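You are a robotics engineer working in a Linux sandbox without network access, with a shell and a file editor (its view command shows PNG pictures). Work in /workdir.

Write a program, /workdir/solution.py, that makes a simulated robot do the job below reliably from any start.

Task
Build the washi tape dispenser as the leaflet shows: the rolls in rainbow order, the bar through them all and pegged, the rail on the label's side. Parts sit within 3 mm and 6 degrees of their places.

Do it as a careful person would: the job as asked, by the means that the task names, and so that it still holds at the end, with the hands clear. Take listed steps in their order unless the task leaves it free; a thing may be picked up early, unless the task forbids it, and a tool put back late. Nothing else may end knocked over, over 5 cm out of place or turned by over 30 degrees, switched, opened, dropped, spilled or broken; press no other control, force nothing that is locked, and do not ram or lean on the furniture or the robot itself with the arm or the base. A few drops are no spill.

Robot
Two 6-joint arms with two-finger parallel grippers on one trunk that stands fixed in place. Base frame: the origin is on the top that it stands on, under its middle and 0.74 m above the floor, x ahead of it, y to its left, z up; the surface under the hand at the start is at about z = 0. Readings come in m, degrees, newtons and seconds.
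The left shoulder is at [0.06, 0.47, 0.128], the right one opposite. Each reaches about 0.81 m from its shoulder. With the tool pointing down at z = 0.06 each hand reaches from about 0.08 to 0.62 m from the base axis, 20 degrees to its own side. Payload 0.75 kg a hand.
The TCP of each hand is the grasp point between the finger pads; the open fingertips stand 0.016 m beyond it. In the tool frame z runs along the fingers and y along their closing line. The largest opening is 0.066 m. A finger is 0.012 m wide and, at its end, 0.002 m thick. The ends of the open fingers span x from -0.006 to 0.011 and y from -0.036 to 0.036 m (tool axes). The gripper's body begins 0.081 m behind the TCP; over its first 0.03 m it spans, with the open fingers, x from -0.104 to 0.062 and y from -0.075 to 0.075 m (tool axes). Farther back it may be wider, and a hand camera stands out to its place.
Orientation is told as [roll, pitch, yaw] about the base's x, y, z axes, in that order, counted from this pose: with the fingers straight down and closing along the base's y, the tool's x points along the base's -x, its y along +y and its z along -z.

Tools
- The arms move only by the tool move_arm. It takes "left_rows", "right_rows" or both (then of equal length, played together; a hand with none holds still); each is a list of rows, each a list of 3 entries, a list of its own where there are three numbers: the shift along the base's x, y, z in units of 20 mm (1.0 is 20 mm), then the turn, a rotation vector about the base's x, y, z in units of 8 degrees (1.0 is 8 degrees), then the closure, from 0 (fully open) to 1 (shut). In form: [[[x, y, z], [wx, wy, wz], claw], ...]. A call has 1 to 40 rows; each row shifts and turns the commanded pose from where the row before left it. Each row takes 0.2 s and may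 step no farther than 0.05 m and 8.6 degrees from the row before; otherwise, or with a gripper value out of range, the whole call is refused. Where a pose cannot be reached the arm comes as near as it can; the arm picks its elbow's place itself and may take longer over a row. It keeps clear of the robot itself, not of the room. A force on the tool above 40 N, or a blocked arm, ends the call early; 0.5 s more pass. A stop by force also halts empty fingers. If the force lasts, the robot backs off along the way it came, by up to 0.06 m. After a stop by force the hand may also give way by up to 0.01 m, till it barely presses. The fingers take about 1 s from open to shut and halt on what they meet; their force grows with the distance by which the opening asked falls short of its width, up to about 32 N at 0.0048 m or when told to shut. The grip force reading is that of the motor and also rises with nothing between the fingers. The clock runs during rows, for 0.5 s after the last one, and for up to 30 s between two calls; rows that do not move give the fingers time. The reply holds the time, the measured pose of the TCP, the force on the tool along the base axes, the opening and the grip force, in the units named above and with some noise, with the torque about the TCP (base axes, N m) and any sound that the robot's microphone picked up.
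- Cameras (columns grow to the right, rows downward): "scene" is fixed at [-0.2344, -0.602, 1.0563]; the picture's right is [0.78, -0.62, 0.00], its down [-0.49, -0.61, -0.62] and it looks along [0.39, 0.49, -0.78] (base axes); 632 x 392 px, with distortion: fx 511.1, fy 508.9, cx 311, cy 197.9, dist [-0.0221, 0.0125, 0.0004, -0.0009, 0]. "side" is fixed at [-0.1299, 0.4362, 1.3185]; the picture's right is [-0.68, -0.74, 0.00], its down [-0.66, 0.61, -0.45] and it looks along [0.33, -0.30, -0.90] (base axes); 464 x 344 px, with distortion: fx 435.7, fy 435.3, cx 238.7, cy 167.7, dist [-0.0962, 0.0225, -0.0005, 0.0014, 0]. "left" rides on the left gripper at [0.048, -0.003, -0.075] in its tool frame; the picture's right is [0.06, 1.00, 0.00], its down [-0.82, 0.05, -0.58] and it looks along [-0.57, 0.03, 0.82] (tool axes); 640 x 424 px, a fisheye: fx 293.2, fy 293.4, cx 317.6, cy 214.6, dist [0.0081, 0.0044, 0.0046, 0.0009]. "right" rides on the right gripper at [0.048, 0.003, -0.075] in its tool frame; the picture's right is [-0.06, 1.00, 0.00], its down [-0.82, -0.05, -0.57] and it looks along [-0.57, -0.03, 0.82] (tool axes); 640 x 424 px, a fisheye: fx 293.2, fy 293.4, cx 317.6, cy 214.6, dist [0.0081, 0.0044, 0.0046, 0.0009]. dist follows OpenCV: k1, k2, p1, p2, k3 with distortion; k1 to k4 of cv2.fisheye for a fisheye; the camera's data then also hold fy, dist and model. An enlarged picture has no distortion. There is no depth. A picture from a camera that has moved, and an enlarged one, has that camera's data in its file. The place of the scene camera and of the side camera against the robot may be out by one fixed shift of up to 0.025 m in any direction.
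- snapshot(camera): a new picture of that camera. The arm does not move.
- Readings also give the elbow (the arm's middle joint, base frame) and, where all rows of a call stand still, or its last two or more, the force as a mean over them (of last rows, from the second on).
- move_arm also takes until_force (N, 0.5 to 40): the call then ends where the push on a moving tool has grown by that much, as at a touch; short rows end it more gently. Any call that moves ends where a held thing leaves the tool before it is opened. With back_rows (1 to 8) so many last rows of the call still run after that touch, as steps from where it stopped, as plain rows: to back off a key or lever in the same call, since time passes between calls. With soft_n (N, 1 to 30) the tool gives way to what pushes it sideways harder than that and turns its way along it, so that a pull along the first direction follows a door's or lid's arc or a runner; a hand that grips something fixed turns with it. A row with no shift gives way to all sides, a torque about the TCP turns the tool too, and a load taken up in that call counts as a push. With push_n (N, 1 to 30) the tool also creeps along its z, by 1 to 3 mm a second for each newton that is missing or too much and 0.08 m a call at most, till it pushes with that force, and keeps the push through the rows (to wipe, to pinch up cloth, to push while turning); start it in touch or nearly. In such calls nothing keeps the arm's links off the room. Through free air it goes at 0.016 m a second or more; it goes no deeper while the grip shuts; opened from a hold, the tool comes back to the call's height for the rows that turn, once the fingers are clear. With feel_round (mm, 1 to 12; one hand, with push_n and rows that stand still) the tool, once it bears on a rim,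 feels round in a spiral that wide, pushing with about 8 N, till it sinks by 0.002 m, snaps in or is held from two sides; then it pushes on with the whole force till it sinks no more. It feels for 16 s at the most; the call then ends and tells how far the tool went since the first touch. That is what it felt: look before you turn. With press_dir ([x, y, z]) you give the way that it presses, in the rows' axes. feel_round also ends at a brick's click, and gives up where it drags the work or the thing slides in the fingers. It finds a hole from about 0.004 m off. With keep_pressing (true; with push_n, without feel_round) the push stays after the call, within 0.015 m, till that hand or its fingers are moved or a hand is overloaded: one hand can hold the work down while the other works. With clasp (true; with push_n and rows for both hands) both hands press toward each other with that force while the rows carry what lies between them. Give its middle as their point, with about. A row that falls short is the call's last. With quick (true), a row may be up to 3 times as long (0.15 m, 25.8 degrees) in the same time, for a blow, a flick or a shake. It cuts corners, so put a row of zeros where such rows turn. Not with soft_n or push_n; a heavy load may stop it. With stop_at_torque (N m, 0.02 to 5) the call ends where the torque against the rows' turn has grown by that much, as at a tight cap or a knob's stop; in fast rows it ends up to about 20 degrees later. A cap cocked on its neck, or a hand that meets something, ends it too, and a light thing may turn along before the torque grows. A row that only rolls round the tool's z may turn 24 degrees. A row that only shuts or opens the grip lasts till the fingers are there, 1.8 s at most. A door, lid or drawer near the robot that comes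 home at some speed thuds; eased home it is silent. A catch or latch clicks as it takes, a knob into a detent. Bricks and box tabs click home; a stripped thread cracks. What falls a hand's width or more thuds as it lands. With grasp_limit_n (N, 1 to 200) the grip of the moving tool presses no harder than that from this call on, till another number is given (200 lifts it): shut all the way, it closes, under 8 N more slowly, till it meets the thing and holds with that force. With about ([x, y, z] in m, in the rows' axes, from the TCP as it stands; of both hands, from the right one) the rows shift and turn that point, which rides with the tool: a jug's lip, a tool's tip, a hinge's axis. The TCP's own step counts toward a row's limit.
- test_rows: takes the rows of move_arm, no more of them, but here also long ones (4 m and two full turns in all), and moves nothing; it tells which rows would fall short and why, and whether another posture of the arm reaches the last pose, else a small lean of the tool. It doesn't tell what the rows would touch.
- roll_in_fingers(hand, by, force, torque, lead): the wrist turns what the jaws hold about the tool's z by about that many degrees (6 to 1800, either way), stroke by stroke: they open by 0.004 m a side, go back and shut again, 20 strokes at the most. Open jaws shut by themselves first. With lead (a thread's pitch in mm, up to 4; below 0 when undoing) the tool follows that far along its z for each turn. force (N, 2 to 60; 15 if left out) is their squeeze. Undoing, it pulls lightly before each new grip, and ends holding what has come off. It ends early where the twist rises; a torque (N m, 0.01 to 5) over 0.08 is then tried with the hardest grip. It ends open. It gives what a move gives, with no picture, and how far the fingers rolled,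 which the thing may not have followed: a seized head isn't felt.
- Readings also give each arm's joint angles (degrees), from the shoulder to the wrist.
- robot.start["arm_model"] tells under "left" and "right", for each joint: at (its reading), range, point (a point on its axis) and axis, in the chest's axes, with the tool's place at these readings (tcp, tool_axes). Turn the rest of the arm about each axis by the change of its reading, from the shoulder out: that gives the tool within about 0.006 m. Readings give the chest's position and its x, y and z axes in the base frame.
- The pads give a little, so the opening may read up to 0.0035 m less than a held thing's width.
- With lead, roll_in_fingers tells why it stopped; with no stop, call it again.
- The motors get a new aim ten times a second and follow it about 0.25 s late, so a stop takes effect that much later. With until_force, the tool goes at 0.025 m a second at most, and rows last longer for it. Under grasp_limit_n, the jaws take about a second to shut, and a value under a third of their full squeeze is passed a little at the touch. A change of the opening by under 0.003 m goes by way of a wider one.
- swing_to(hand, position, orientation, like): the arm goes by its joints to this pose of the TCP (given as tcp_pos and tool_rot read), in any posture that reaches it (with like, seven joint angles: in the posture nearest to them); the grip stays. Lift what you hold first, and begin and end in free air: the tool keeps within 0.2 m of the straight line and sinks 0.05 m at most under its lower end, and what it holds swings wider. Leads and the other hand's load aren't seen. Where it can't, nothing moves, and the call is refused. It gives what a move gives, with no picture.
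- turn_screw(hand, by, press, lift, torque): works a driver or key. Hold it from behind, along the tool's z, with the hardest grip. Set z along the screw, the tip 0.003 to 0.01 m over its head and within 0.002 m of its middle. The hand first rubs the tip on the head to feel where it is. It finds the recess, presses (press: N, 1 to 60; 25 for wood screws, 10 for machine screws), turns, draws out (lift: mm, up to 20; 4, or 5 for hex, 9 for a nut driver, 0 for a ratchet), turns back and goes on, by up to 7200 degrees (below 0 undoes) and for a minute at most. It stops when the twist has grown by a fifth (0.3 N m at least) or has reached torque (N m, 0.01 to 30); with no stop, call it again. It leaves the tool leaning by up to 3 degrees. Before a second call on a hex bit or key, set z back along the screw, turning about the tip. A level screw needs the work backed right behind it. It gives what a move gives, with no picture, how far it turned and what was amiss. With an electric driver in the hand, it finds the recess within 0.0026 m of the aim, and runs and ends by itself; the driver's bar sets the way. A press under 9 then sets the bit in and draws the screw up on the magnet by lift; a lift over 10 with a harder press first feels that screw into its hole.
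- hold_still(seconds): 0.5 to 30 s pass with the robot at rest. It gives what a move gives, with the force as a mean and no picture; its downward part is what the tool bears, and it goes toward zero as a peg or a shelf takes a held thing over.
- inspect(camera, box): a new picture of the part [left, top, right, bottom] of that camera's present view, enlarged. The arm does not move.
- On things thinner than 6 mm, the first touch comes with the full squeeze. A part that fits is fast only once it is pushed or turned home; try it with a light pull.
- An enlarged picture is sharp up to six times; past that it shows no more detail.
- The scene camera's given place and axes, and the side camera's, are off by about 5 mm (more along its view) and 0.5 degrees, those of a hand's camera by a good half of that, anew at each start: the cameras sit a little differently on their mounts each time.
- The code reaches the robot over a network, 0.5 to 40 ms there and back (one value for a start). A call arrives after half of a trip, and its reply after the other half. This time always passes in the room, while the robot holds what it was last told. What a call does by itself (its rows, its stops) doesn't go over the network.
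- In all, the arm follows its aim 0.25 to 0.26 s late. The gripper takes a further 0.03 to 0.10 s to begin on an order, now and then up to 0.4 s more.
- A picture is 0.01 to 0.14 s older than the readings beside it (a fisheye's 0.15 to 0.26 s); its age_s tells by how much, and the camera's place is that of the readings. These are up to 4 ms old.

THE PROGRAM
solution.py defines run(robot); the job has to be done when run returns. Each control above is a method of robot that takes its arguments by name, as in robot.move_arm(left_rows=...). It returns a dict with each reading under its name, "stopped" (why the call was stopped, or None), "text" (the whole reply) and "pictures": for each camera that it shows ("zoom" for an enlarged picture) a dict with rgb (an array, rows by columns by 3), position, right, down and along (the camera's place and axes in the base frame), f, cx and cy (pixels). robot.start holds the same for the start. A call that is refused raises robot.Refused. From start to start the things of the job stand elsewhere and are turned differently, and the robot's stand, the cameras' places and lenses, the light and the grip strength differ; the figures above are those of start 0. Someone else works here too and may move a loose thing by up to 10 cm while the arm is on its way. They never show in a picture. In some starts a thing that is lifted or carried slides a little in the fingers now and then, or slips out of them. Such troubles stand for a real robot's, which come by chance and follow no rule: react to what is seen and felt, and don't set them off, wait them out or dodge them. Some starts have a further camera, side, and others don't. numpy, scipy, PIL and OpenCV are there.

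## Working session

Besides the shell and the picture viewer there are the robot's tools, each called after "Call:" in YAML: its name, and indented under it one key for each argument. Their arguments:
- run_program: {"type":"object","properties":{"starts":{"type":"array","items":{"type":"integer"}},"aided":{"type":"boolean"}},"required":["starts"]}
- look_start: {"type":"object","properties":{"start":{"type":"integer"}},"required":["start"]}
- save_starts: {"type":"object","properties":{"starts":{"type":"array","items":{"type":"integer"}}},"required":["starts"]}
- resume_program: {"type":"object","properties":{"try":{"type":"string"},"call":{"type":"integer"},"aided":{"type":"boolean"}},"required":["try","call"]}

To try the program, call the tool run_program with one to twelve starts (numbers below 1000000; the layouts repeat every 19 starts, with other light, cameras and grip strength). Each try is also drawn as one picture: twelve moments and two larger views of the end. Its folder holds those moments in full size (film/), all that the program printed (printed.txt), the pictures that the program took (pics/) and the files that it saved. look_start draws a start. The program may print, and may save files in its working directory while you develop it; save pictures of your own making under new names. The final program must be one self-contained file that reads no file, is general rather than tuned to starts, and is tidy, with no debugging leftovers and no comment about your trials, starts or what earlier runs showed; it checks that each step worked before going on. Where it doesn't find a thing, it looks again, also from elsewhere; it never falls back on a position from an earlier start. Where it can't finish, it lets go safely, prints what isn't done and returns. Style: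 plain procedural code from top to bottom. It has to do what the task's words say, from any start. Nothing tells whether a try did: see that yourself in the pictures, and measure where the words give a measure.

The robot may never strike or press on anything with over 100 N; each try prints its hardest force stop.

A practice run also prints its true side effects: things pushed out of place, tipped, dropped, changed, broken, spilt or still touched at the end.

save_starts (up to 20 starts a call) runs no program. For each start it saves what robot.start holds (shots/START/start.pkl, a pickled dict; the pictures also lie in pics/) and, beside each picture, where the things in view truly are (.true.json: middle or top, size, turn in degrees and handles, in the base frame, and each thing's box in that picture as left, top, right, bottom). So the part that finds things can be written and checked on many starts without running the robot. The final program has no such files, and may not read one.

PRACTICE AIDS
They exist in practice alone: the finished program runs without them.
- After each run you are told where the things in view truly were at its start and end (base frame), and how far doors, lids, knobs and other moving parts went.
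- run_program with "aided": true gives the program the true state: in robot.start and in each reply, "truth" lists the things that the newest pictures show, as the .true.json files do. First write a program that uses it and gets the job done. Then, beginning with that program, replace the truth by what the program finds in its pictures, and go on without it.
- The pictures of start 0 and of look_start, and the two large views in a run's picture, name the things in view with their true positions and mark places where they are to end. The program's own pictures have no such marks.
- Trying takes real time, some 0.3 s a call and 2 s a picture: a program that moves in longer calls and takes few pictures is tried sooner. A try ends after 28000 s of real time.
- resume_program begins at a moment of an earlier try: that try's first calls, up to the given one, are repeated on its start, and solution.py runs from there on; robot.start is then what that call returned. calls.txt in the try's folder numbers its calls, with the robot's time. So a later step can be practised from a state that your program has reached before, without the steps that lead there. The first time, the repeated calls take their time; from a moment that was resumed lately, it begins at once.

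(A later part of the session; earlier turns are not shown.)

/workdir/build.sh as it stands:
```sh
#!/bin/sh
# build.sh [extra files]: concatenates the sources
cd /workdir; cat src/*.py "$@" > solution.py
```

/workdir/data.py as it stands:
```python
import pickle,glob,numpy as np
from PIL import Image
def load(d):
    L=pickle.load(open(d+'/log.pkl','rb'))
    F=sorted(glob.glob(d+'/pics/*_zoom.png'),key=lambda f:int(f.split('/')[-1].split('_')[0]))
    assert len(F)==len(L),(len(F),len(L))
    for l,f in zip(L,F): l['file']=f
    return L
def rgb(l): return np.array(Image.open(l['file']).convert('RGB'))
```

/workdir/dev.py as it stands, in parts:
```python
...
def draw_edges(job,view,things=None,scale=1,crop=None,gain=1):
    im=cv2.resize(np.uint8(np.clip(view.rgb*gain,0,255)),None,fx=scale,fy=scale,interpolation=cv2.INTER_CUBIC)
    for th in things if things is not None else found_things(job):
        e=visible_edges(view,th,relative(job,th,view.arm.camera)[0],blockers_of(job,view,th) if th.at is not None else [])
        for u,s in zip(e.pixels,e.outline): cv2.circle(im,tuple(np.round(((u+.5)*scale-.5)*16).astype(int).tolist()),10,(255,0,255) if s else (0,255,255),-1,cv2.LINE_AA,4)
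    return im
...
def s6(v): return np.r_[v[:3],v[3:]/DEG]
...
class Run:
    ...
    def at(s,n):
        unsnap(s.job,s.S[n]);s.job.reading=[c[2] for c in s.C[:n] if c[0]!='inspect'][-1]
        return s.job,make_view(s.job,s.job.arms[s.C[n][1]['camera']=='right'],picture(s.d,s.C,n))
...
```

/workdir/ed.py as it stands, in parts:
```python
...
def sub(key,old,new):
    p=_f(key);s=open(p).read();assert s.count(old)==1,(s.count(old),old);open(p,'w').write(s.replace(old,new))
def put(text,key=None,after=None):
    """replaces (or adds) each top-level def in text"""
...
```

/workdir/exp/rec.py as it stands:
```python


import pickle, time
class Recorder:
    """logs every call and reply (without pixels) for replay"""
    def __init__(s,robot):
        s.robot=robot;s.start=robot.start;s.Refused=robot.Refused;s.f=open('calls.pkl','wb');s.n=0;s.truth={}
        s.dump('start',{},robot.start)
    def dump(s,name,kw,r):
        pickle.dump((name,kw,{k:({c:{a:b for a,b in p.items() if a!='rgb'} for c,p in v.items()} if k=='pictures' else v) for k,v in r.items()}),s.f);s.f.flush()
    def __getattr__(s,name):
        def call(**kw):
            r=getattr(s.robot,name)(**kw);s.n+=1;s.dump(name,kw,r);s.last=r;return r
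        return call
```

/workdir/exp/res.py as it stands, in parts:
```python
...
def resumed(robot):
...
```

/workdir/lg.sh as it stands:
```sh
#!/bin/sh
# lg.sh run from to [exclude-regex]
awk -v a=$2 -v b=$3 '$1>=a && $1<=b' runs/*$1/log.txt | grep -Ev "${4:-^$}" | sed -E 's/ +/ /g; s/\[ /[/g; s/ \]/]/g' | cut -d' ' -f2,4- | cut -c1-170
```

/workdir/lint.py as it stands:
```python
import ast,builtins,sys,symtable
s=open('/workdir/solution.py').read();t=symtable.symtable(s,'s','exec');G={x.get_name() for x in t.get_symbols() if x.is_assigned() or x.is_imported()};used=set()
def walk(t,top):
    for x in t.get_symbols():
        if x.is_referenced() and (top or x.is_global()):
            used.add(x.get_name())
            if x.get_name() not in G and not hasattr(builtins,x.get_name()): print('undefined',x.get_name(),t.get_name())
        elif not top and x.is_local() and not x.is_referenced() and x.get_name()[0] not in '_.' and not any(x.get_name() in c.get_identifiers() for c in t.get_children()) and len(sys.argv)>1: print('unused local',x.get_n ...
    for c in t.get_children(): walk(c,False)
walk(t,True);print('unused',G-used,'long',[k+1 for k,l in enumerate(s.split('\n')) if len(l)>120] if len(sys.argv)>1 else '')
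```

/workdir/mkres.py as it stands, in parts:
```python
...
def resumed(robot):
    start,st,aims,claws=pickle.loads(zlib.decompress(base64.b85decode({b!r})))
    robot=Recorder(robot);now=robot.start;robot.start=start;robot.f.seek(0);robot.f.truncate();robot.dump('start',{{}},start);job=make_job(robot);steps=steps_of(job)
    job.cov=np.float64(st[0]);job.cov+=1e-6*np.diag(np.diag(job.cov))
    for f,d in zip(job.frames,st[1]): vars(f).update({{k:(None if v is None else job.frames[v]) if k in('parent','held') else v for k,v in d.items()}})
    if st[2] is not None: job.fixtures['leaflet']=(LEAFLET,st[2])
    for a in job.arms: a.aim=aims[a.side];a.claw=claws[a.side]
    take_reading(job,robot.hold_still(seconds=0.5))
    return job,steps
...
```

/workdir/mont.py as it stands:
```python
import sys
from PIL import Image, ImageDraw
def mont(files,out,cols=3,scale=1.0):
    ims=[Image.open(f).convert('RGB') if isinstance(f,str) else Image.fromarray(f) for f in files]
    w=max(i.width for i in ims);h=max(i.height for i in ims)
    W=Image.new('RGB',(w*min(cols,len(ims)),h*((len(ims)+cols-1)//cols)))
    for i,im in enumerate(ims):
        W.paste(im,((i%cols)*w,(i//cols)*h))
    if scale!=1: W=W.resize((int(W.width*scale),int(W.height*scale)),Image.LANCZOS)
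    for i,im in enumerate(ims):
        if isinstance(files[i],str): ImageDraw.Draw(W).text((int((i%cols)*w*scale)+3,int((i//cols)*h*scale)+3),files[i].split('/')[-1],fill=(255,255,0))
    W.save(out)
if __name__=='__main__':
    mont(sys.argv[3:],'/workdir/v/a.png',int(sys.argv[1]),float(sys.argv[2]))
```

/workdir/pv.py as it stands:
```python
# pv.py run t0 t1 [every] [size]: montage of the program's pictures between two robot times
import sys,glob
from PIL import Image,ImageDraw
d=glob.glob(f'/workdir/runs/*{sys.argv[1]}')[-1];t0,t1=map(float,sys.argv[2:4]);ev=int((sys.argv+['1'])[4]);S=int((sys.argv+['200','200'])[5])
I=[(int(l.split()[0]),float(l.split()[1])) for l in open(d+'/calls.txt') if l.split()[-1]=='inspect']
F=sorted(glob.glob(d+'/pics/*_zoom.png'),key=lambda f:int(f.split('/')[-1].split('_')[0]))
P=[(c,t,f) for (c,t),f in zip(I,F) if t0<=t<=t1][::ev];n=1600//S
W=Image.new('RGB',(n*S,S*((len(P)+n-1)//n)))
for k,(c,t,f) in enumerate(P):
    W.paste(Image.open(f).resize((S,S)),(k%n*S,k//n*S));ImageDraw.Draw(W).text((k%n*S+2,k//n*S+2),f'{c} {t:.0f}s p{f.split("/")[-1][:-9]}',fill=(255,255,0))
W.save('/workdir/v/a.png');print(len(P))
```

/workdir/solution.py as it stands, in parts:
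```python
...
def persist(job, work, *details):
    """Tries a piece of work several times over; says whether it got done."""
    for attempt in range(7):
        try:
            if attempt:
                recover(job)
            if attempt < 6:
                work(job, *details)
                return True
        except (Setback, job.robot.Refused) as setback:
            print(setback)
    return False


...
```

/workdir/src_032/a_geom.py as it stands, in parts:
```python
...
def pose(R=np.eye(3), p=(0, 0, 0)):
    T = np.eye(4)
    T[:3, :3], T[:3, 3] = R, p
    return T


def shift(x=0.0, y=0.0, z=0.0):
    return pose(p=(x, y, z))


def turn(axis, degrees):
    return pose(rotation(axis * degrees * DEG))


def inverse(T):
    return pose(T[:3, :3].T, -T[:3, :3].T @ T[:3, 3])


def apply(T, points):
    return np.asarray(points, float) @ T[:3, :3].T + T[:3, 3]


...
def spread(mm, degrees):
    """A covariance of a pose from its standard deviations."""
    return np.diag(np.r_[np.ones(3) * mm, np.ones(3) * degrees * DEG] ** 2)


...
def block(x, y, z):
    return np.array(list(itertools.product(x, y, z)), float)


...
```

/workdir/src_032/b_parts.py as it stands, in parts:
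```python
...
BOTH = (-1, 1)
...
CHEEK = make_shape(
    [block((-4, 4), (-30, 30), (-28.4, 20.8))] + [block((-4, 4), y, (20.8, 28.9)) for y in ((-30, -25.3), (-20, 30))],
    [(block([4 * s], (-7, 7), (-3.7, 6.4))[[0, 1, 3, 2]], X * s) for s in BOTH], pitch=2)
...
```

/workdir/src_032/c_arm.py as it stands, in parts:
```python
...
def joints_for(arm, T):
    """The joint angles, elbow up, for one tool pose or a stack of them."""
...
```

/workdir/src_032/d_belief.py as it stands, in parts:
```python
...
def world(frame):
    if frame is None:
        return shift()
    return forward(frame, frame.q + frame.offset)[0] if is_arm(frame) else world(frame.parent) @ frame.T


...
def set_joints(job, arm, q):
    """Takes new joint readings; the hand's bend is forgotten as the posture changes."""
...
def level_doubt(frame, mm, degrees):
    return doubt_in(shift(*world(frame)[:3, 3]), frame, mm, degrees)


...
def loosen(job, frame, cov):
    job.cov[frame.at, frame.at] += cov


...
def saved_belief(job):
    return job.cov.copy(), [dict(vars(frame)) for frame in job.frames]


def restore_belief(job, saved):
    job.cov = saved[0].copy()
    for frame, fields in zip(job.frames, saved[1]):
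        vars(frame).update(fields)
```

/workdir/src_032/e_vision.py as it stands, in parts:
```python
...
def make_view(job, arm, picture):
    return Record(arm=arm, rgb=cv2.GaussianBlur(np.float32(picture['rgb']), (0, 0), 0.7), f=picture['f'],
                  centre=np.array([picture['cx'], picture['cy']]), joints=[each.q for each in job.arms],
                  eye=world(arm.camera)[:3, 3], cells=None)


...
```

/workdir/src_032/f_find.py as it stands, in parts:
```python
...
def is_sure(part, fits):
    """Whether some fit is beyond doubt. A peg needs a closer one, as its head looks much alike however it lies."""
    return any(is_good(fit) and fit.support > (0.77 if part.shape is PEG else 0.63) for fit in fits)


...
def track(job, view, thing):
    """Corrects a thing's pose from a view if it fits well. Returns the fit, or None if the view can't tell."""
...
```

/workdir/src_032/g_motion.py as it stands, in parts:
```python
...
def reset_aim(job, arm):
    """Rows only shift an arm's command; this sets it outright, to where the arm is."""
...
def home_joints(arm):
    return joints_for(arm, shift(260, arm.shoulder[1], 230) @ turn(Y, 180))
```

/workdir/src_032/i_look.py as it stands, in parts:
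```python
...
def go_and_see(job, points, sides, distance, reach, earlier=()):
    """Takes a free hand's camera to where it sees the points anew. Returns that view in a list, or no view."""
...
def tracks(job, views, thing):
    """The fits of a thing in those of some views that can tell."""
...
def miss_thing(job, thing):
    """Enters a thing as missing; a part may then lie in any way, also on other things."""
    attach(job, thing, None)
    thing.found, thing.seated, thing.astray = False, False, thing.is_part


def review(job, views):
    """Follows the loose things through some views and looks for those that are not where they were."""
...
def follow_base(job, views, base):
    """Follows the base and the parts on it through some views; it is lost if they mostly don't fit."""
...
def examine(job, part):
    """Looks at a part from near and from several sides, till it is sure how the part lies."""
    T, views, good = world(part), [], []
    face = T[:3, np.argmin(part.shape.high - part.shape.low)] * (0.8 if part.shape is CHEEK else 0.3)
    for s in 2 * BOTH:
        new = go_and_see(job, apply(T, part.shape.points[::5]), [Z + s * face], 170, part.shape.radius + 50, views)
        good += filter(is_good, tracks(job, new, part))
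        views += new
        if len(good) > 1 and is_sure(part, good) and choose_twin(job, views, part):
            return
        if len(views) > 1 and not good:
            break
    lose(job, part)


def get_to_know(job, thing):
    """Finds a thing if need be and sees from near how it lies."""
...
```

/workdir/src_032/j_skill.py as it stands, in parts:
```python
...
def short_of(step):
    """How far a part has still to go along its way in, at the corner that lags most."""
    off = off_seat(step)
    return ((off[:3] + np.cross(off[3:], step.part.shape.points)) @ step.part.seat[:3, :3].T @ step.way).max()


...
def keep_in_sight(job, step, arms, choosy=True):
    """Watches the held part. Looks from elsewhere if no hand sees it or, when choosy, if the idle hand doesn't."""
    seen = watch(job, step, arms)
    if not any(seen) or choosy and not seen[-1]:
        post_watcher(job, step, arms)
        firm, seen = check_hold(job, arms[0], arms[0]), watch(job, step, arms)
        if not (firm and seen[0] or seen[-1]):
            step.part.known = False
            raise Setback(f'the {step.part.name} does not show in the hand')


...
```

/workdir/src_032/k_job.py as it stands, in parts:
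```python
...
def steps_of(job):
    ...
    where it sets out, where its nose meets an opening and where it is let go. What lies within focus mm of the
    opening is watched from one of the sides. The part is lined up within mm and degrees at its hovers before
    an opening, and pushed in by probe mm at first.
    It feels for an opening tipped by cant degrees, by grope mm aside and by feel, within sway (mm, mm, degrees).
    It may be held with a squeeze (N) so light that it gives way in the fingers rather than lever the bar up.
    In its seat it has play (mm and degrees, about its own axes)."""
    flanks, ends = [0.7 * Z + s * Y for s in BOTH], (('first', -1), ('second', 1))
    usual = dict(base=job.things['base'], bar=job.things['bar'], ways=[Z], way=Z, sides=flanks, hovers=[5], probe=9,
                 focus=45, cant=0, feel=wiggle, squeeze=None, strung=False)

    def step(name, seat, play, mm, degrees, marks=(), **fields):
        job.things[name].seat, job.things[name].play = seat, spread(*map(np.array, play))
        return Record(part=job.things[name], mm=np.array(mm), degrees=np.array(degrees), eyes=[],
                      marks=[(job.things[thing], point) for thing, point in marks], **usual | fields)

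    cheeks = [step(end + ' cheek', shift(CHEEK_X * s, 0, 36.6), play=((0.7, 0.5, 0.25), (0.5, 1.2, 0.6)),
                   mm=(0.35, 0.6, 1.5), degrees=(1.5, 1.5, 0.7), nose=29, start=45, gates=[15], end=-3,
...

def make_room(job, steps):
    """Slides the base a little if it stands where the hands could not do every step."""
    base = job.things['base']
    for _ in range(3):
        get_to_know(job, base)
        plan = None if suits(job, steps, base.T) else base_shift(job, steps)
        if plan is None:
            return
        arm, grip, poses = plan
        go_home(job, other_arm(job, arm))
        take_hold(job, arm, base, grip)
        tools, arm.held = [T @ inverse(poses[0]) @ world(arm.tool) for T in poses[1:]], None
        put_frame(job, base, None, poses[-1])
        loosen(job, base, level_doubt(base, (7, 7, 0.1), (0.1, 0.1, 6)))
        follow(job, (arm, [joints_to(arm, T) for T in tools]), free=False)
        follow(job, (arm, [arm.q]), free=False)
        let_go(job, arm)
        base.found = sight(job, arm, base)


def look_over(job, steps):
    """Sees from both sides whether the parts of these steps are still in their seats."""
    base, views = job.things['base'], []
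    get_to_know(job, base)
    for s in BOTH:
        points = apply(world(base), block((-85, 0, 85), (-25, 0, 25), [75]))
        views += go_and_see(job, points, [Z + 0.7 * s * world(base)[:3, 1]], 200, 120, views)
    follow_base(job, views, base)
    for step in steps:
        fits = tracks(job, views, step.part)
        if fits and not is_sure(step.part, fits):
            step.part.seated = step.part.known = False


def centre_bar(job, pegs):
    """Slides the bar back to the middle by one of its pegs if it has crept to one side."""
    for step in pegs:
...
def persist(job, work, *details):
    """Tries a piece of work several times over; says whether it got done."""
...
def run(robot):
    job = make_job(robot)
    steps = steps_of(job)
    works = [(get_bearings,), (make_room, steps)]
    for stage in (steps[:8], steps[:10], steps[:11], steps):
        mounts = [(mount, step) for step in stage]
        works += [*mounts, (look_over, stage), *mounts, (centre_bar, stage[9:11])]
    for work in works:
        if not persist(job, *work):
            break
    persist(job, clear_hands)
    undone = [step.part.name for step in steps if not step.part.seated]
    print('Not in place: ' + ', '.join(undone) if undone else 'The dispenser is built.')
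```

View /workdir/v/a.png

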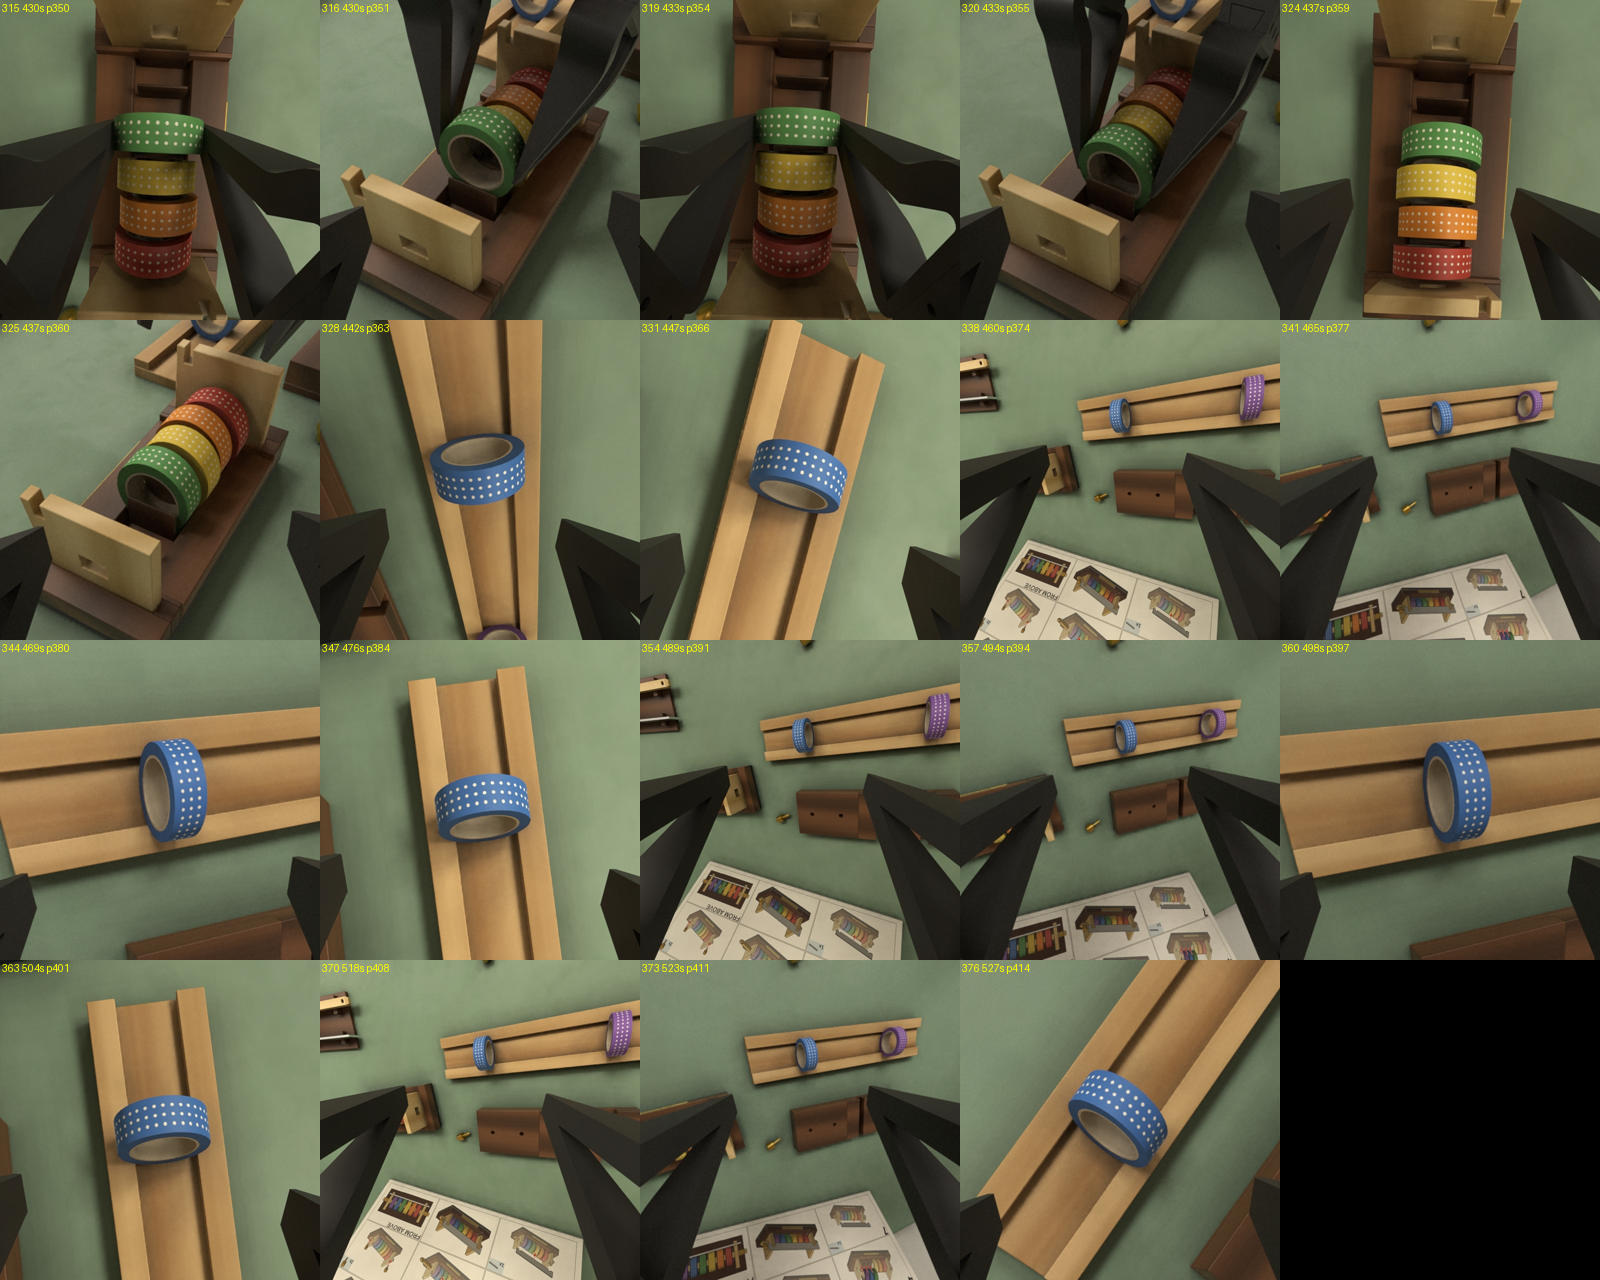

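```bash
cd /workdir && python3 - <<'E'
from ed import *
put('''def rides_high(job, step, views):
    """Whether a part is seen above its seat once the belief leaves its height and pitch free."""
    before, step.part.seated = saved_belief(job), False
    loosen(job, step.part, spread(1 + 4 * Z, 3 * Y))
    for view, thing in itertools.product(views, [step.base, *(thing for thing, _ in step.marks), step.part]):
        tracks(job, [view], thing)
    high = short_of(step) > 2.5
    if not high:
        restore_belief(job, before)
    return high
''',after='make_room')
put('''def look_over(job, steps):
    """Unless that has been done, sees from both sides whether the parts of these steps are in their seats."""
    if all(step.checked for step in steps):
        return
    base, views = job.things['base'], []
    get_to_know(job, base)
    for s in BOTH:
        points = apply(world(base), block((-85, 0, 85), (-25, 0, 25), [75]))
        views += go_and_see(job, points, [Z + 0.7 * s * world(base)[:3, 1]], 200, 120, views)
    follow_base(job, views, base)
    for step in steps:
        fits = tracks(job, views, step.part)
        step.checked = not (step.marks and rides_high(job, step, views) or fits and not is_sure(step.part, fits))
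        if not step.checked:
            step.part.seated = step.part.known = False
''')
sub('steps_of','squeeze=None, strung=False)','squeeze=None, strung=False, checked=False)')
sub('leave','step.part.known = False','step.part.known = step.checked = False')
sub('run','''        mounts = [(mount, step) for step in stage]
        works += [*mounts, (look_over, stage), *mounts, (centre_bar, stage[9:11])]
''','''        works += 3 * [*((mount, step) for step in stage), (look_over, stage), (centre_bar, stage[9:11])]
''')
sub('examine','(0.8 if part.shape is CHEEK else 0.3)','(0.8 if part.shape is CHEEK or part.parent else 0.3)')
E
diff -r src src_032; cat mkres.py | cut -c1-220; ls exp
```

```text
diff -r src/k_job.py src_032/k_job.py
93,104d92
< def rides_high(job, step, views):
<     """Whether a part is seen above its seat once the belief leaves its height and pitch free."""
<     before, step.part.seated = saved_belief(job), False
<     loosen(job, step.part, spread(1 + 4 * Z, 3 * Y))
<     for view, thing in itertools.product(views, [step.base, *(thing for thing, _ in step.marks), step.part]):
<         tracks(job, [view], thing)
<     high = short_of(step) > 2.5
<     if not high:
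<         restore_belief(job, before)
<     return high
< 
< 
106,108c94
<     """Unless that has been done, sees from both sides whether the parts of these steps are in their seats."""
<     if all(step.checked for step in steps):
<         return
---
>     """Sees from both sides whether the parts of these steps are still in their seats."""
117,118c103
<         step.checked = not (step.marks and rides_high(job, step, views) or fits and not is_sure(step.part, fits))
<         if not step.checked:
---
>         if fits and not is_sure(step.part, fits):
# mkres.py run call : exp/res.py with the belief at that call, for resume_program
from dev import *
import base64,zlib
R=Run(sys.argv[1]);n=int(sys.argv[2]);st=R.S[max(k for k in R.S if k<=n)]
aims={s:read_pose(R.C[0][2],s) for s in('left','right')};claws={s:0. for s in aims}
for name,kw,r in R.C[1:n+1]:
    if name=='swing_to': aims[kw['hand']]=read_pose({'a_tcp_pos':kw['position'],'a_tool_rot':kw['orientation']},'a')
    if name=='move_arm':
        for s in aims:
            for m,w,c in kw.get(s+'_rows',[]): aims[s]=pose(rotation(np.array(w)*8*DEG)@aims[s][:3,:3],aims[s][:3,3]+20*np.array(m));claws[s]=c
            if r['stopped'] and s+'_rows' in kw: aims[s]=read_pose(r,s)
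b=base64.b85encode(zlib.compress(pickle.dumps((R.C[0][2],st,aims,claws))))
open('exp/res.py','w').write(f'''

import base64,zlib
def resumed(robot):
    start,st,aims,claws=pickle.loads(zlib.decompress(base64.b85decode({b!r})))
    robot=Recorder(robot);now=robot.start;robot.start=start;robot.f.seek(0);robot.f.truncate();robot.dump('start',{{}},start);job=make_job(robot);steps=steps_of(job)
    job.cov=np.float64(st[0]);job.cov+=1e-6*np.diag(np.diag(job.cov))
    for f,d in zip(job.frames,st[1]): vars(f).update({{k:(None if v is None else job.frames[v]) if k in('parent','held') else v for k,v in d.items()}})
    if st[2] is not None: job.fixtures['leaflet']=(LEAFLET,st[2])
    for a in job.arms: a.aim=aims[a.side];a.claw=claws[a.side]
    take_reading(job,robot.hold_still(seconds=0.5))
    return job,steps
def truth(job,*names):
    T=job.robot.snapshot(camera='scene')['truth'];base=next((t for t in T if 'base' in t['name']),getattr(job,'tb',None));job.tb=base
    return [(t['name'].split()[-1],apply(turn(Z,-base['yaw']),1000*np.subtract(t['centre'],[*base['centre'][:2],0])).round(1).tolist(),t['tilt']) for t in T if t['name'].split()[-1] in names]
''')
basefit.pkl
c1.py
cheeks.py
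dbg.py
e1.py
e2.py
e3.py
e4.py
e5.py
e6.py
e7.py
f1.py
f2.py
f3.py
f4.py
lib0.py
limit.py
m1.py
m2.py
m3.py
m4.py
m5.py
m6.py
m7.py
noroll.py
probe.py
probe2.py
rec.py
res.py
s1.py
sab.py
v0.py
x1.pyTraceback (most recent call last):
  File "<stdin>", line 29, in <module>
  File "/workdir/ed.py", line 5, in sub
    p=_f(key);s=open(p).read();assert s.count(old)==1,(s.count(old),old);open(p,'w').write(s.replace(old,new))
  File "/workdir/ed.py", line 3, in _f
    return glob.glob(f'/workdir/src/{key}*.py')[0]
           ~~~~~~~~~~~~~~~~~~~~~~~~~~~~~~~~~~~~^^^
IndexError: list index out of range
```

```bash
cd /workdir && python3 - <<'E'
from ed import *
sub('k','squeeze=None, strung=False)','squeeze=None, strung=False, checked=False)')
sub('j','''    step.part.known = False
    let_go''','''    step.part.known = step.checked = False
    let_go''')
sub('k','''        mounts = [(mount, step) for step in stage]
        works += [*mounts, (look_over, stage), *mounts, (centre_bar, stage[9:11])]
''','''        works += 3 * [*((mount, step) for step in stage), (look_over, stage), (centre_bar, stage[9:11])]
''')
sub('i','(0.8 if part.shape is CHEEK else 0.3)','(0.8 if part.shape is CHEEK or part.parent else 0.3)')
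E
./py mkres.py 033_start205 860
cat > exp/r1.py <<'E'


def run(robot):
    try:
        job,steps=resumed(robot);base=job.things['base']
        base.T=shift(372,-221)@turn(Z,-1)@shift(-355,251)@base.T
        loosen(job,base,level_doubt(base,(1,1,0.1),(0.1,0.1,0.7)))
        for a in job.arms: reset_aim(job,a);a.claw=0.;a.way_out=None
        for work in 3*[*((mount,s) for s in steps),(look_over,steps),(centre_bar,steps[9:11])]:
            if not persist(job,*work): break
        persist(job,clear_hands);print([s.part.seated for s in steps])
    except Exception: print(traceback.format_exc()[-700:])
E
echo "hook('rides_high',after=lambda r,j,s,v:f'{s.part.name} {s6(off_seat(s))}' if r else None)" >> exp/dbg.py
grep -n "look_over" exp/dbg.py | cut -c180-700; ./build.sh exp/rec.py exp/dbg.py exp/res.py exp/r1.py
```

```text
aside:f'{r} {out} {short_of(s):.1f} {aside}');hook('look_over',lambda *a:'',lambda r,job,S:'\n'+'\n'.join(f'{DBG.job.robot.n} 0 {s.part.name} {s.part.seated} {s6(off_seat(s))}' for s in S))
```

Call:
resume_program:
  try: "032_start205"
  call: 853
  aided: true

```text
start 205: the program ran to its end; ended at 1181 s after 66 calls; force stops 0; side effects: none; picture: runs/034_start205/film.png
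truly, at the start (base frame, m): dispenser base middle [0.341, -0.254, 0.015], turned -119.0 degrees; dotted tape roll middle [0.241, 0.1, 0.029], turned -172.0 degrees; dotted tape roll middle [0.221, 0.249, 0.029], turned -172.0 degrees; dotted tape roll middle [0.254, 0.001, 0.029], turned -172.0 degrees; dotted tape roll middle [0.234, 0.15, 0.029], turned -172.0 degrees; dotted tape roll middle [0.248, 0.05, 0.029], turned -172.0 degrees; dotted tape roll middle [0.227, 0.199, 0.029], turned -172.0 degrees; end cheek middle [0.411, 0.182, 0.035], turned -76.0 degrees; lock peg middle [0.113, 0.1, 0.006], turned 112.0 degrees; end cheek middle [0.424, 0.128, 0.035], turned -76.0 degrees; lock peg middle [0.346, 0.219, 0.006], turned -4.0 degrees; spindle bar middle [0.057, -0.286, 0.018], turned -114.0 degrees; notched rail middle [0.105, -0.307, 0.016], turned -114.0 degrees; roll holder middle [0.236, 0.125, 0.007], turned -82.0 degrees; parts holder middle [0.429, 0.109, 0.011], turned -76.0 degrees; leaflet middle [0.587, -0.24, 0.133], turned -91.0 degrees
truly, at the end (base frame, m): dispenser base middle [0.372, -0.221, 0.015], turned -118.0 degrees; dotted tape roll middle [0.394, -0.178, 0.033], turned 152.0 degrees; dotted tape roll middle [0.385, -0.195, 0.033], turned 152.0 degrees; dotted tape roll middle [0.377, -0.214, 0.033], turned 152.0 degrees; dotted tape roll middle [0.367, -0.23, 0.033], turned 152.0 degrees; dotted tape roll middle [0.357, -0.247, 0.033], turned 152.0 degrees; dotted tape roll middle [0.348, -0.264, 0.033], turned -28.0 degrees; end cheek middle [0.404, -0.163, 0.037], turned -118.0 degrees; lock peg middle [0.333, -0.291, 0.041], turned -104.0 degrees; end cheek middle [0.34, -0.279, 0.037], turned -119.0 degrees; lock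 peg middle [0.409, -0.152, 0.041], turned 77.0 degrees; spindle bar middle [0.371, -0.222, 0.038], turned 61.0 degrees; notched rail middle [0.352, -0.21, 0.063], turned 62.0 degrees; bar rest middle [0.081, -0.297, 0.007], turned -114.0 degrees; roll holder middle [0.237, 0.124, 0.007], turned -82.0 degrees; leaflet middle [0.587, -0.24, 0.133], turned -91.0 degrees
[True, True, True, True, True, True, True, True, True, True, True, True]
```

```bash
cd /workdir && ./lg.sh 034_start205 0 70 'see |slide|settle|^0 ' | cut -c1-150 | head -30; python3 - <<'E'
s=open('/workdir/exp/dbg.py').read()
s+='''_look_over=look_over
def look_over(job,S):
    if not all(s.checked for s in S): _look_over(job,S)
'''
open('/workdir/exp/dbg.py','w').write(s)
E
./build.sh exp/rec.py exp/dbg.py
```

```text
3 look_over 
9 rides_high -> rail [-1.9 0.1 6.2 2.6 -5.1 0.] 
9 look_over -> 
0 cheek True [-0.4 0.3 -0. 0.1 -0.5 -0.1]
0 cheek True [0.2 -0.1 -0.1 0.2 0.6 -0.]
0 roll True [-0.1 -0.4 -0. -0.5 1.7 -0.]
0 roll True [-0.1 0.2 -0.4 -0.4 0. -0.]
0 roll True [-0.1 0.8 0.5 0.1 0.1 -0.]
0 roll True [0.1 0.4 0.1 0. 0.6 0.]
0 roll True [0.1 0. -0. -0.1 0.2 -0.]
0 roll True [0.1 0.1 0.3 0.2 0.1 -0.]
0 True [0.9 -0.2 0.2 -0.5 -0. -0.3]
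0 peg True [-0.3 0.5 -0. 0.9 -0.1 0.]
0 peg True [-0.1 -0.1 -0.1 0.1 -0.1 -0.]
0 False [-1.9 0.1 6.2 2.6 -5.1 0.] [3s]
9 centre_bar [np.float64(0.6), np.float64(0.8)]
9 centre_bar -> [np.float64(0.6), np.float64(0.8)] 
9 mount rail
15 grip_values -> [inf 0.3 6.1 inf inf 10.1] 
15 first_grip -> 
16 take_hold right rail pad[0. 0. 1.] z[0. 0. -1.] y[0. -1. 0.] q[42.6 25.4 88.9 0.5 68.8 -13.5]
25 take_hold -> width 3.2 
28 check_hold -> w3.2 off[-0.2 -0. 0.2 -0. -0.9 0.1] 
28 fit_in right pad[0.2 -0. 1.2] z[0. 0. -1.] y[0. -1. -0.] q[40.4 23.4 92.8 4.7 63.5 -17.2]
30 post_watcher -> [-269.4 3.8 136.3] 
33 watch -> [-0.1 -0.9 58.7 -0.1 -1.8 0.] 
34 pass_gate 11
38 watch -> [0.5 0.3 15.6 -0.1 0.2 0.2] 
43 watch -> [0.2 -0.3 15.5 -0.3 0. 0.2] 
47 watch -> [-0.1 0.3 1.3 0.1 0.1 0.3] 
```

Call:
run_program:
  starts: [208]
  aided: true

```text
start 208: the program ran to its end; ended at 998 s after 756 calls; force stops 0; side effects: none; picture: runs/035_start208/film.png
truly, at the start (base frame, m): dispenser base middle [0.322, -0.129, 0.015], turned -90.0 degrees; dotted tape roll middle [0.257, 0.12, 0.029], turned 177.0 degrees; dotted tape roll middle [0.265, 0.269, 0.029], turned 177.0 degrees; dotted tape roll middle [0.251, 0.02, 0.029], turned 177.0 degrees; dotted tape roll middle [0.26, 0.169, 0.029], turned 177.0 degrees; dotted tape roll middle [0.254, 0.07, 0.029], turned 177.0 degrees; dotted tape roll middle [0.262, 0.219, 0.029], turned 177.0 degrees; end cheek middle [0.382, 0.213, 0.035], turned -95.0 degrees; lock peg middle [0.378, 0.0, 0.006], turned 21.0 degrees; end cheek middle [0.378, 0.159, 0.035], turned -95.0 degrees; lock peg middle [0.139, 0.088, 0.006], turned 16.0 degrees; spindle bar middle [0.118, -0.247, 0.018], turned -98.0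 degrees; notched rail middle [0.17, -0.254, 0.016], turned -98.0 degrees; parts holder middle [0.376, 0.139, 0.011], turned -95.0 degrees; roll holder middle [0.257, 0.145, 0.007], turned -93.0 degrees; leaflet middle [0.622, -0.037, 0.133], turned -102.0 degrees
truly, at the end (base frame, m): dispenser base middle [0.322, -0.129, 0.015], turned -90.0 degrees; dotted tape roll middle [0.321, -0.08, 0.033], turned 0.0 degrees; dotted tape roll middle [0.323, -0.099, 0.033], turned 0.0 degrees; dotted tape roll middle [0.322, -0.119, 0.033], turned -180.0 degrees; dotted tape roll middle [0.321, -0.138, 0.033], turned 0.0 degrees; dotted tape roll middle [0.322, -0.157, 0.033], turned -180.0 degrees; dotted tape roll middle [0.321, -0.176, 0.033], turned -180.0 degrees; end cheek middle [0.322, -0.195, 0.037], turned -90.0 degrees; lock peg middle [0.32, -0.051, 0.041], turned 101.0 degrees; end cheek middle [0.322, -0.063, 0.037], turned -90.0 degrees; lock peg middle [0.32, -0.209, 0.041], turned 103.0 degrees; spindle bar middle [0.321, -0.129, 0.038], turned -90.0 degrees; notched rail middle [0.299, -0.128, 0.063], turned -90.0 degrees; bar rest middle [0.144, -0.251, 0.007], turned -98.0 degrees; roll holder middle [0.258, 0.145, 0.007], turned -93.0 degrees; parts holder middle [0.376, 0.14, 0.011], turned -95.0 degrees
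the blue roll is not where it was
The dispenser is built.
```

```bash
cd /workdir && grep -n "find ->\|blue roll" runs/035_start208/log.txt | cut -d: -f2- | cut -c1-150 | head -32; python3 ed.py guesses assume odds_of
```

```text
  29    16 find -> base [ 308.7 -117.4   -0. ] z[-0. -0.  1.] 
  29    16 find -> red roll [230.6 137.7  28.9] z[ 0.  1. -0.] 
  29    16 find -> orange roll [246.8 281.3  29.2] z[0. 1. 0.] 
  29    16 find -> yellow roll NO 
  29    16 find -> green roll [242.3 183.   28.9] z[0.  1.  0.1] 
  29    16 find -> blue roll [236.2  83.4  28.8] z[ 0.1  1.  -0.1] 
  29    16 find -> violet roll [250.  229.1  29.4] z[0.1 1.  0. ] 
  29    16 find -> roll holder [256.8 142.8   0. ] z[0. 0. 1.] 
  29    16 find -> bar [ 120.3 -250.1   18. ] z[ 0. -0.  1.] 
  29    16 find -> first cheek [365.8 168.1  34.1] z[ 0. -0.  1.] 
  29    16 find -> second cheek [373.  218.5  34.3] z[ 0. -0.  1.] 
  29    16 find -> parts holder [369.8 140.8  -0. ] z[ 0. -0.  1.] 
  29    16 find -> bar rest [ 144.8 -252.9    0. ] z[ 0. -0.  1.] 
  29    16 find -> rail [ 170.  -256.2   16. ] z[-0. -0.  1.] 
  29    16 find -> first peg [372.9   2.9   6.4] z[ 0.4 -0.9 -0. ] 
  29    16 find -> second peg [133.8  93.    6.4] z[ 0.3 -1.   0. ] 
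  29    16 find -> yellow roll [246.8  23.5  28.8] z[0. 1. 0.] 
 156   232   see blue roll r156:s0.70 c0.83 L144 d2.6/3.6
 231   322   see blue roll r231:s0.58 c0.78 L172 d2.6/0.9
 315   412 mount blue roll
 318   417  see blue roll l318:s0.55 c0.62 L161 d1.6/1.0
 321   422  see blue roll l321:s0.54 c0.66 L140 d1.2/0.7
 321   422  SETBACK the blue roll is not where it was
 325   430 mount blue roll
 325   430  search blue roll
 331   439   find -> blue roll [252.7  69.6  28.3] z[ 0.   1.  -0.1] 
 334   443  see blue roll r334:s0.94 c0.93 L157 d2.2/6.5
 337   448  see blue roll r337:s0.92 c0.93 L105 d0.3/0.1
 338   452  take_hold right blue roll pad[0. 0. 0.] z[-1.   0.  -0.3] y[0. 1. 0.] q[ 67.9  50.7  56.    6.9  59.5 -21.3]
 341   458   see blue roll r341:s0.93 c0.93 L160 d0.5/0.2
 344   461   see blue roll r344:s0.94 c0.94 L165 d0.3/0.9
 354   471   see blue roll r354:s0.90 c0.86 L165 d0.4/0.4
def guesses(job, view, thing):
    """Where a view has patches of the thing's colour and outline that no known thing accounts for."""
    mix_ups = [{thing.material}, {'brass', 'yellow'}, {'brass', 'orange'}]
    own, others = likeness(job, view, thing.material), [each for each in found_things(job) if each is not thing]
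    alike = [(each.shape, world(each)) for each in others if {each.material, thing.material} in mix_ups]
    for arm in job.arms:
        alike += fingers_at(world(arm.tool), arm.width) + [(PALM, world(arm.tool))] * (arm is not view.arm)
    hidden = covered_by(view, alike, 3) | covered_by(view, job.fixtures.values(), 20 if thing.top_only else 5)
    own = np.where(hidden, np.float32(0), own)
    hidden |= covered_by(view, [(each.shape, world(each)) for each in others], 0)
    flat, eye = on_table(view, np.maximum(own, np.float32(0.35) * hidden), 0.35), world(view.arm.camera)[:3, 3]
    patches = cv2.morphologyEx(np.uint8(flat > 0.55), cv2.MORPH_CLOSE, np.ones((5, 5)))
    _, _, boxes, middles = cv2.connectedComponentsWithStats(patches)
    least = 0.2 * np.prod(np.sort(thing.shape.high - thing.shape.low)[[0, 2]]) / MAP_CELL ** 2
    largest = [k for k in 1 + np.argsort(-boxes[1:, 4])[:4] if boxes[k, 4] > least]
    for k, rest, height in itertools.product(largest, thing.rests, (0, 36) if thing.astray else [0]):
        spot = MAP_CORNER + MAP_CELL * middles[k]
        spot += (eye[:2] - spot) * (height + apply(rest[0], thing.shape.middle)[2]) / eye[2]
        tries = [best_place(flat, boxes[k, :4], thing, shift(*spot, height) @ turn(Z, yaw) @ rest[0], eye)
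                 for yaw in np.arange(0, thing.yaws, np.clip(400 / thing.shape.radius, 4, 20))]
        score, T = max(tries, key=lambda each: each[0])
        if not height or clearance([(thing.shape, T)], obstacles(job, thing)) < 12:
            yield Record(score=score, T=T, view=view, rest=rest, outline=2 * thing.shape.radius)

def assume(job, views, thing, guess):
    """Enters a thing where a guess has it and fits it to all views. Returns how well they bear it out."""
    recall(job, guess.view)
    thing.astray = thing.astray and clearance([(thing.shape, guess.T)], obstacles(job, thing)) < 25
    height, tilt = np.maximum(guess.rest[1:], (15, 10)) if thing.astray else guess.rest[1:]
    put_frame(job, thing, None, guess.T)
    loosen(job, thing, level_doubt(thing, (0, 0, height), (tilt, tilt, 0)))
    T, H = relative(job, thing, guess.view.arm.camera)
    toward, ranging = unit(inverse(T)[:3, 3]), np.eye(6)
    ranging[:3, :3] = np.outer(toward, guess.T[2, :3]) / (toward @ guess.T[2, :3])
    cov = (ranging @ H @ job.cov @ H.T @ ranging.T
           + level_doubt(thing, (3, 3, 0), (0, 0, np.clip(500 / thing.shape.radius, 4, 20))))
    fit = fit_edges(job, guess.view, thing, T, cov, blockers_of(job, guess.view, thing))
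    if not is_good(fit) or fit.length < guess.outline or fit.colour < 0.45 or fit.contrast < 0.1:
        return 0
    loosen(job, thing, level_doubt(thing, (60, 60, 0), (0, 0, 20)))
    absorb(job, H, fit, thing.rough)
    evidence = fit.evidence
    for view in sorted(views, key=lambda view: (view.arm is not guess.view.arm,
                                                np.abs(np.subtract(view.joints, guess.view.joints)).sum())):
        recall(job, view)
        fit = track(job, view, thing) if view is not guess.view else None
        evidence += fit.evidence if fit else 0
    double = any(each.shape is thing.shape and gap(world(each), world(thing))[0] < 0.5 * thing.shape.radius
                 for each in found_things(job))
    return 0 if double else evidence

def odds_of(job, thing, guess):
    """How much a thing is to be expected there: near where it was last, or else upright in its holder."""
    near = thing if thing.astray else job.things.get(thing.home)
    away = gap(guess.T, world(near))[0] if near and (near.found or near.astray) else 0
    return (0.25 + 1 / (1 + (away / 220) ** 4)) * (1.25 if guess.rest is thing.rests[0] else 1 - 0.003 * guess.rest[2])
```

```bash
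cd /workdir && cat > t_208.py <<'E'
from dev import *
import json
R=Run('035_start208');nominal=[a.camera.T.copy() for a in R.job.arms];D='runs/032_start208/pics/'
def view_of(job,n,a):
    j=json.load(open(f'{D}{n}_zoom.json'));arm=job.arms[a]
    U,_,V=np.linalg.svd(np.c_[j['right'],j['down'],j['along']]);T=pose(U@V,1000*np.array(j['position']))
    set_joints(job,job.arms[1-a],home_joints(job.arms[1-a]))
    set_joints(job,arm,joints_for(arm,T@inverse(nominal[a])));arm.width=66
    v=make_view(job,arm,dict(j,rgb=np.array(Image.open(f'{D}{n}_zoom.png').convert('RGB'))));v.n=n
    return v
def show(f): return '-' if f is None else 's%.2f c%.2f L%.0f ev%.0f st%.0f'%(f.support,f.colour,f.length,f.evidence,f.strain)
job,v=R.at(318);th=job.things['blue roll'];print(world(th)[:3,3],world(th)[:3,2],s6(np.sqrt(np.diag(job.cov[th.at,th.at]))))
ims=[draw_edges(job,v,[th])[120:520,120:520]]
job,v=R.at(321);ims.append(draw_edges(job,v,[th])[120:520,120:520])
for n in (374,377,380,384): print(n,json.load(open(f'{D}{n}_zoom.json'))['position'])
miss_thing(job,th)
_assume=assume
def assume(job,views,thing,guess):
    e=_assume(job,views,thing,guess)
    if thing is th and e: print('  guess',guess.T[:3,3],guess.T[:3,2],'->',world(th)[:3,3],world(th)[:3,2],round(e))
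    return e
V=[view_of(job,374,0),view_of(job,377,1)];review(job,V);print(th.found,world(th)[:3,3],world(th)[:3,2],s6(np.sqrt(np.diag(job.cov[th.at,th.at]))))
for n,a in ((380,1),(384,0)):
    v=view_of(job,n,a);ims.append(draw_edges(job,v,[th])[120:520,120:520]);print(show(track(job,v,th)),world(th)[:3,3],world(th)[:3,2])
mont(ims,'v/a.png',4)
E
./py t_208.py
```

```text
[251.77  71.12  29.16] [ 0.06  0.99 -0.13] [0.61 0.77 0.7  0.38 0.27 1.49]
374 [0.2709, 0.1785, 0.3102]
377 [0.2332, -0.0441, 0.3092]
380 [0.2441, -0.0091, 0.2105]
384 [0.2732, 0.1359, 0.2147]
True [252.56  77.25  21.9 ] [0.04 1.   0.06] [2.51 1.52 1.67 1.14 2.04 8.66]
s0.93 c0.95 L148 ev121 st18 [252.56  73.76  28.03] [0.04 1.   0.01]
s0.94 c0.94 L153 ev125 st6 [253.4   73.44  29.11] [0.05 1.   0.01]
```

View /workdir/v/a.png

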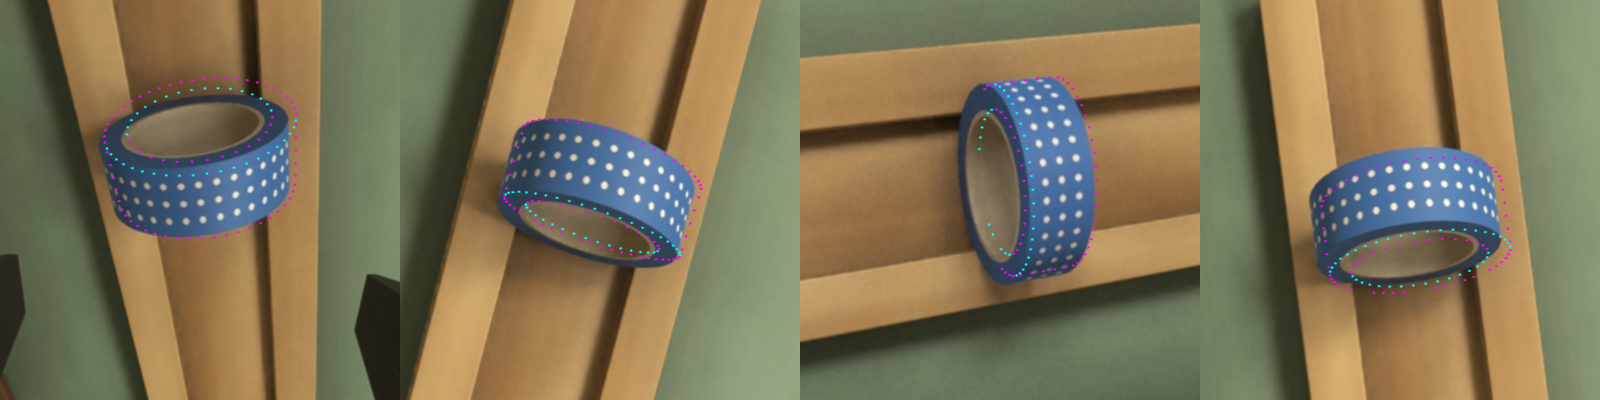

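```bash
cd /workdir && python3 - <<'E'
from ed import *
sub('k','for attempt in range(7):','for attempt in range(9):')
sub('k','if attempt < 6:','if attempt < 8:')
E
./build.sh && ./py lint.py a | tail -1; ./build.sh; cp -r src src_036; grep -c "traceback\|pickle" solution.py
```

```text
unused {'FINGERTIP', 'run'} long []
0
```

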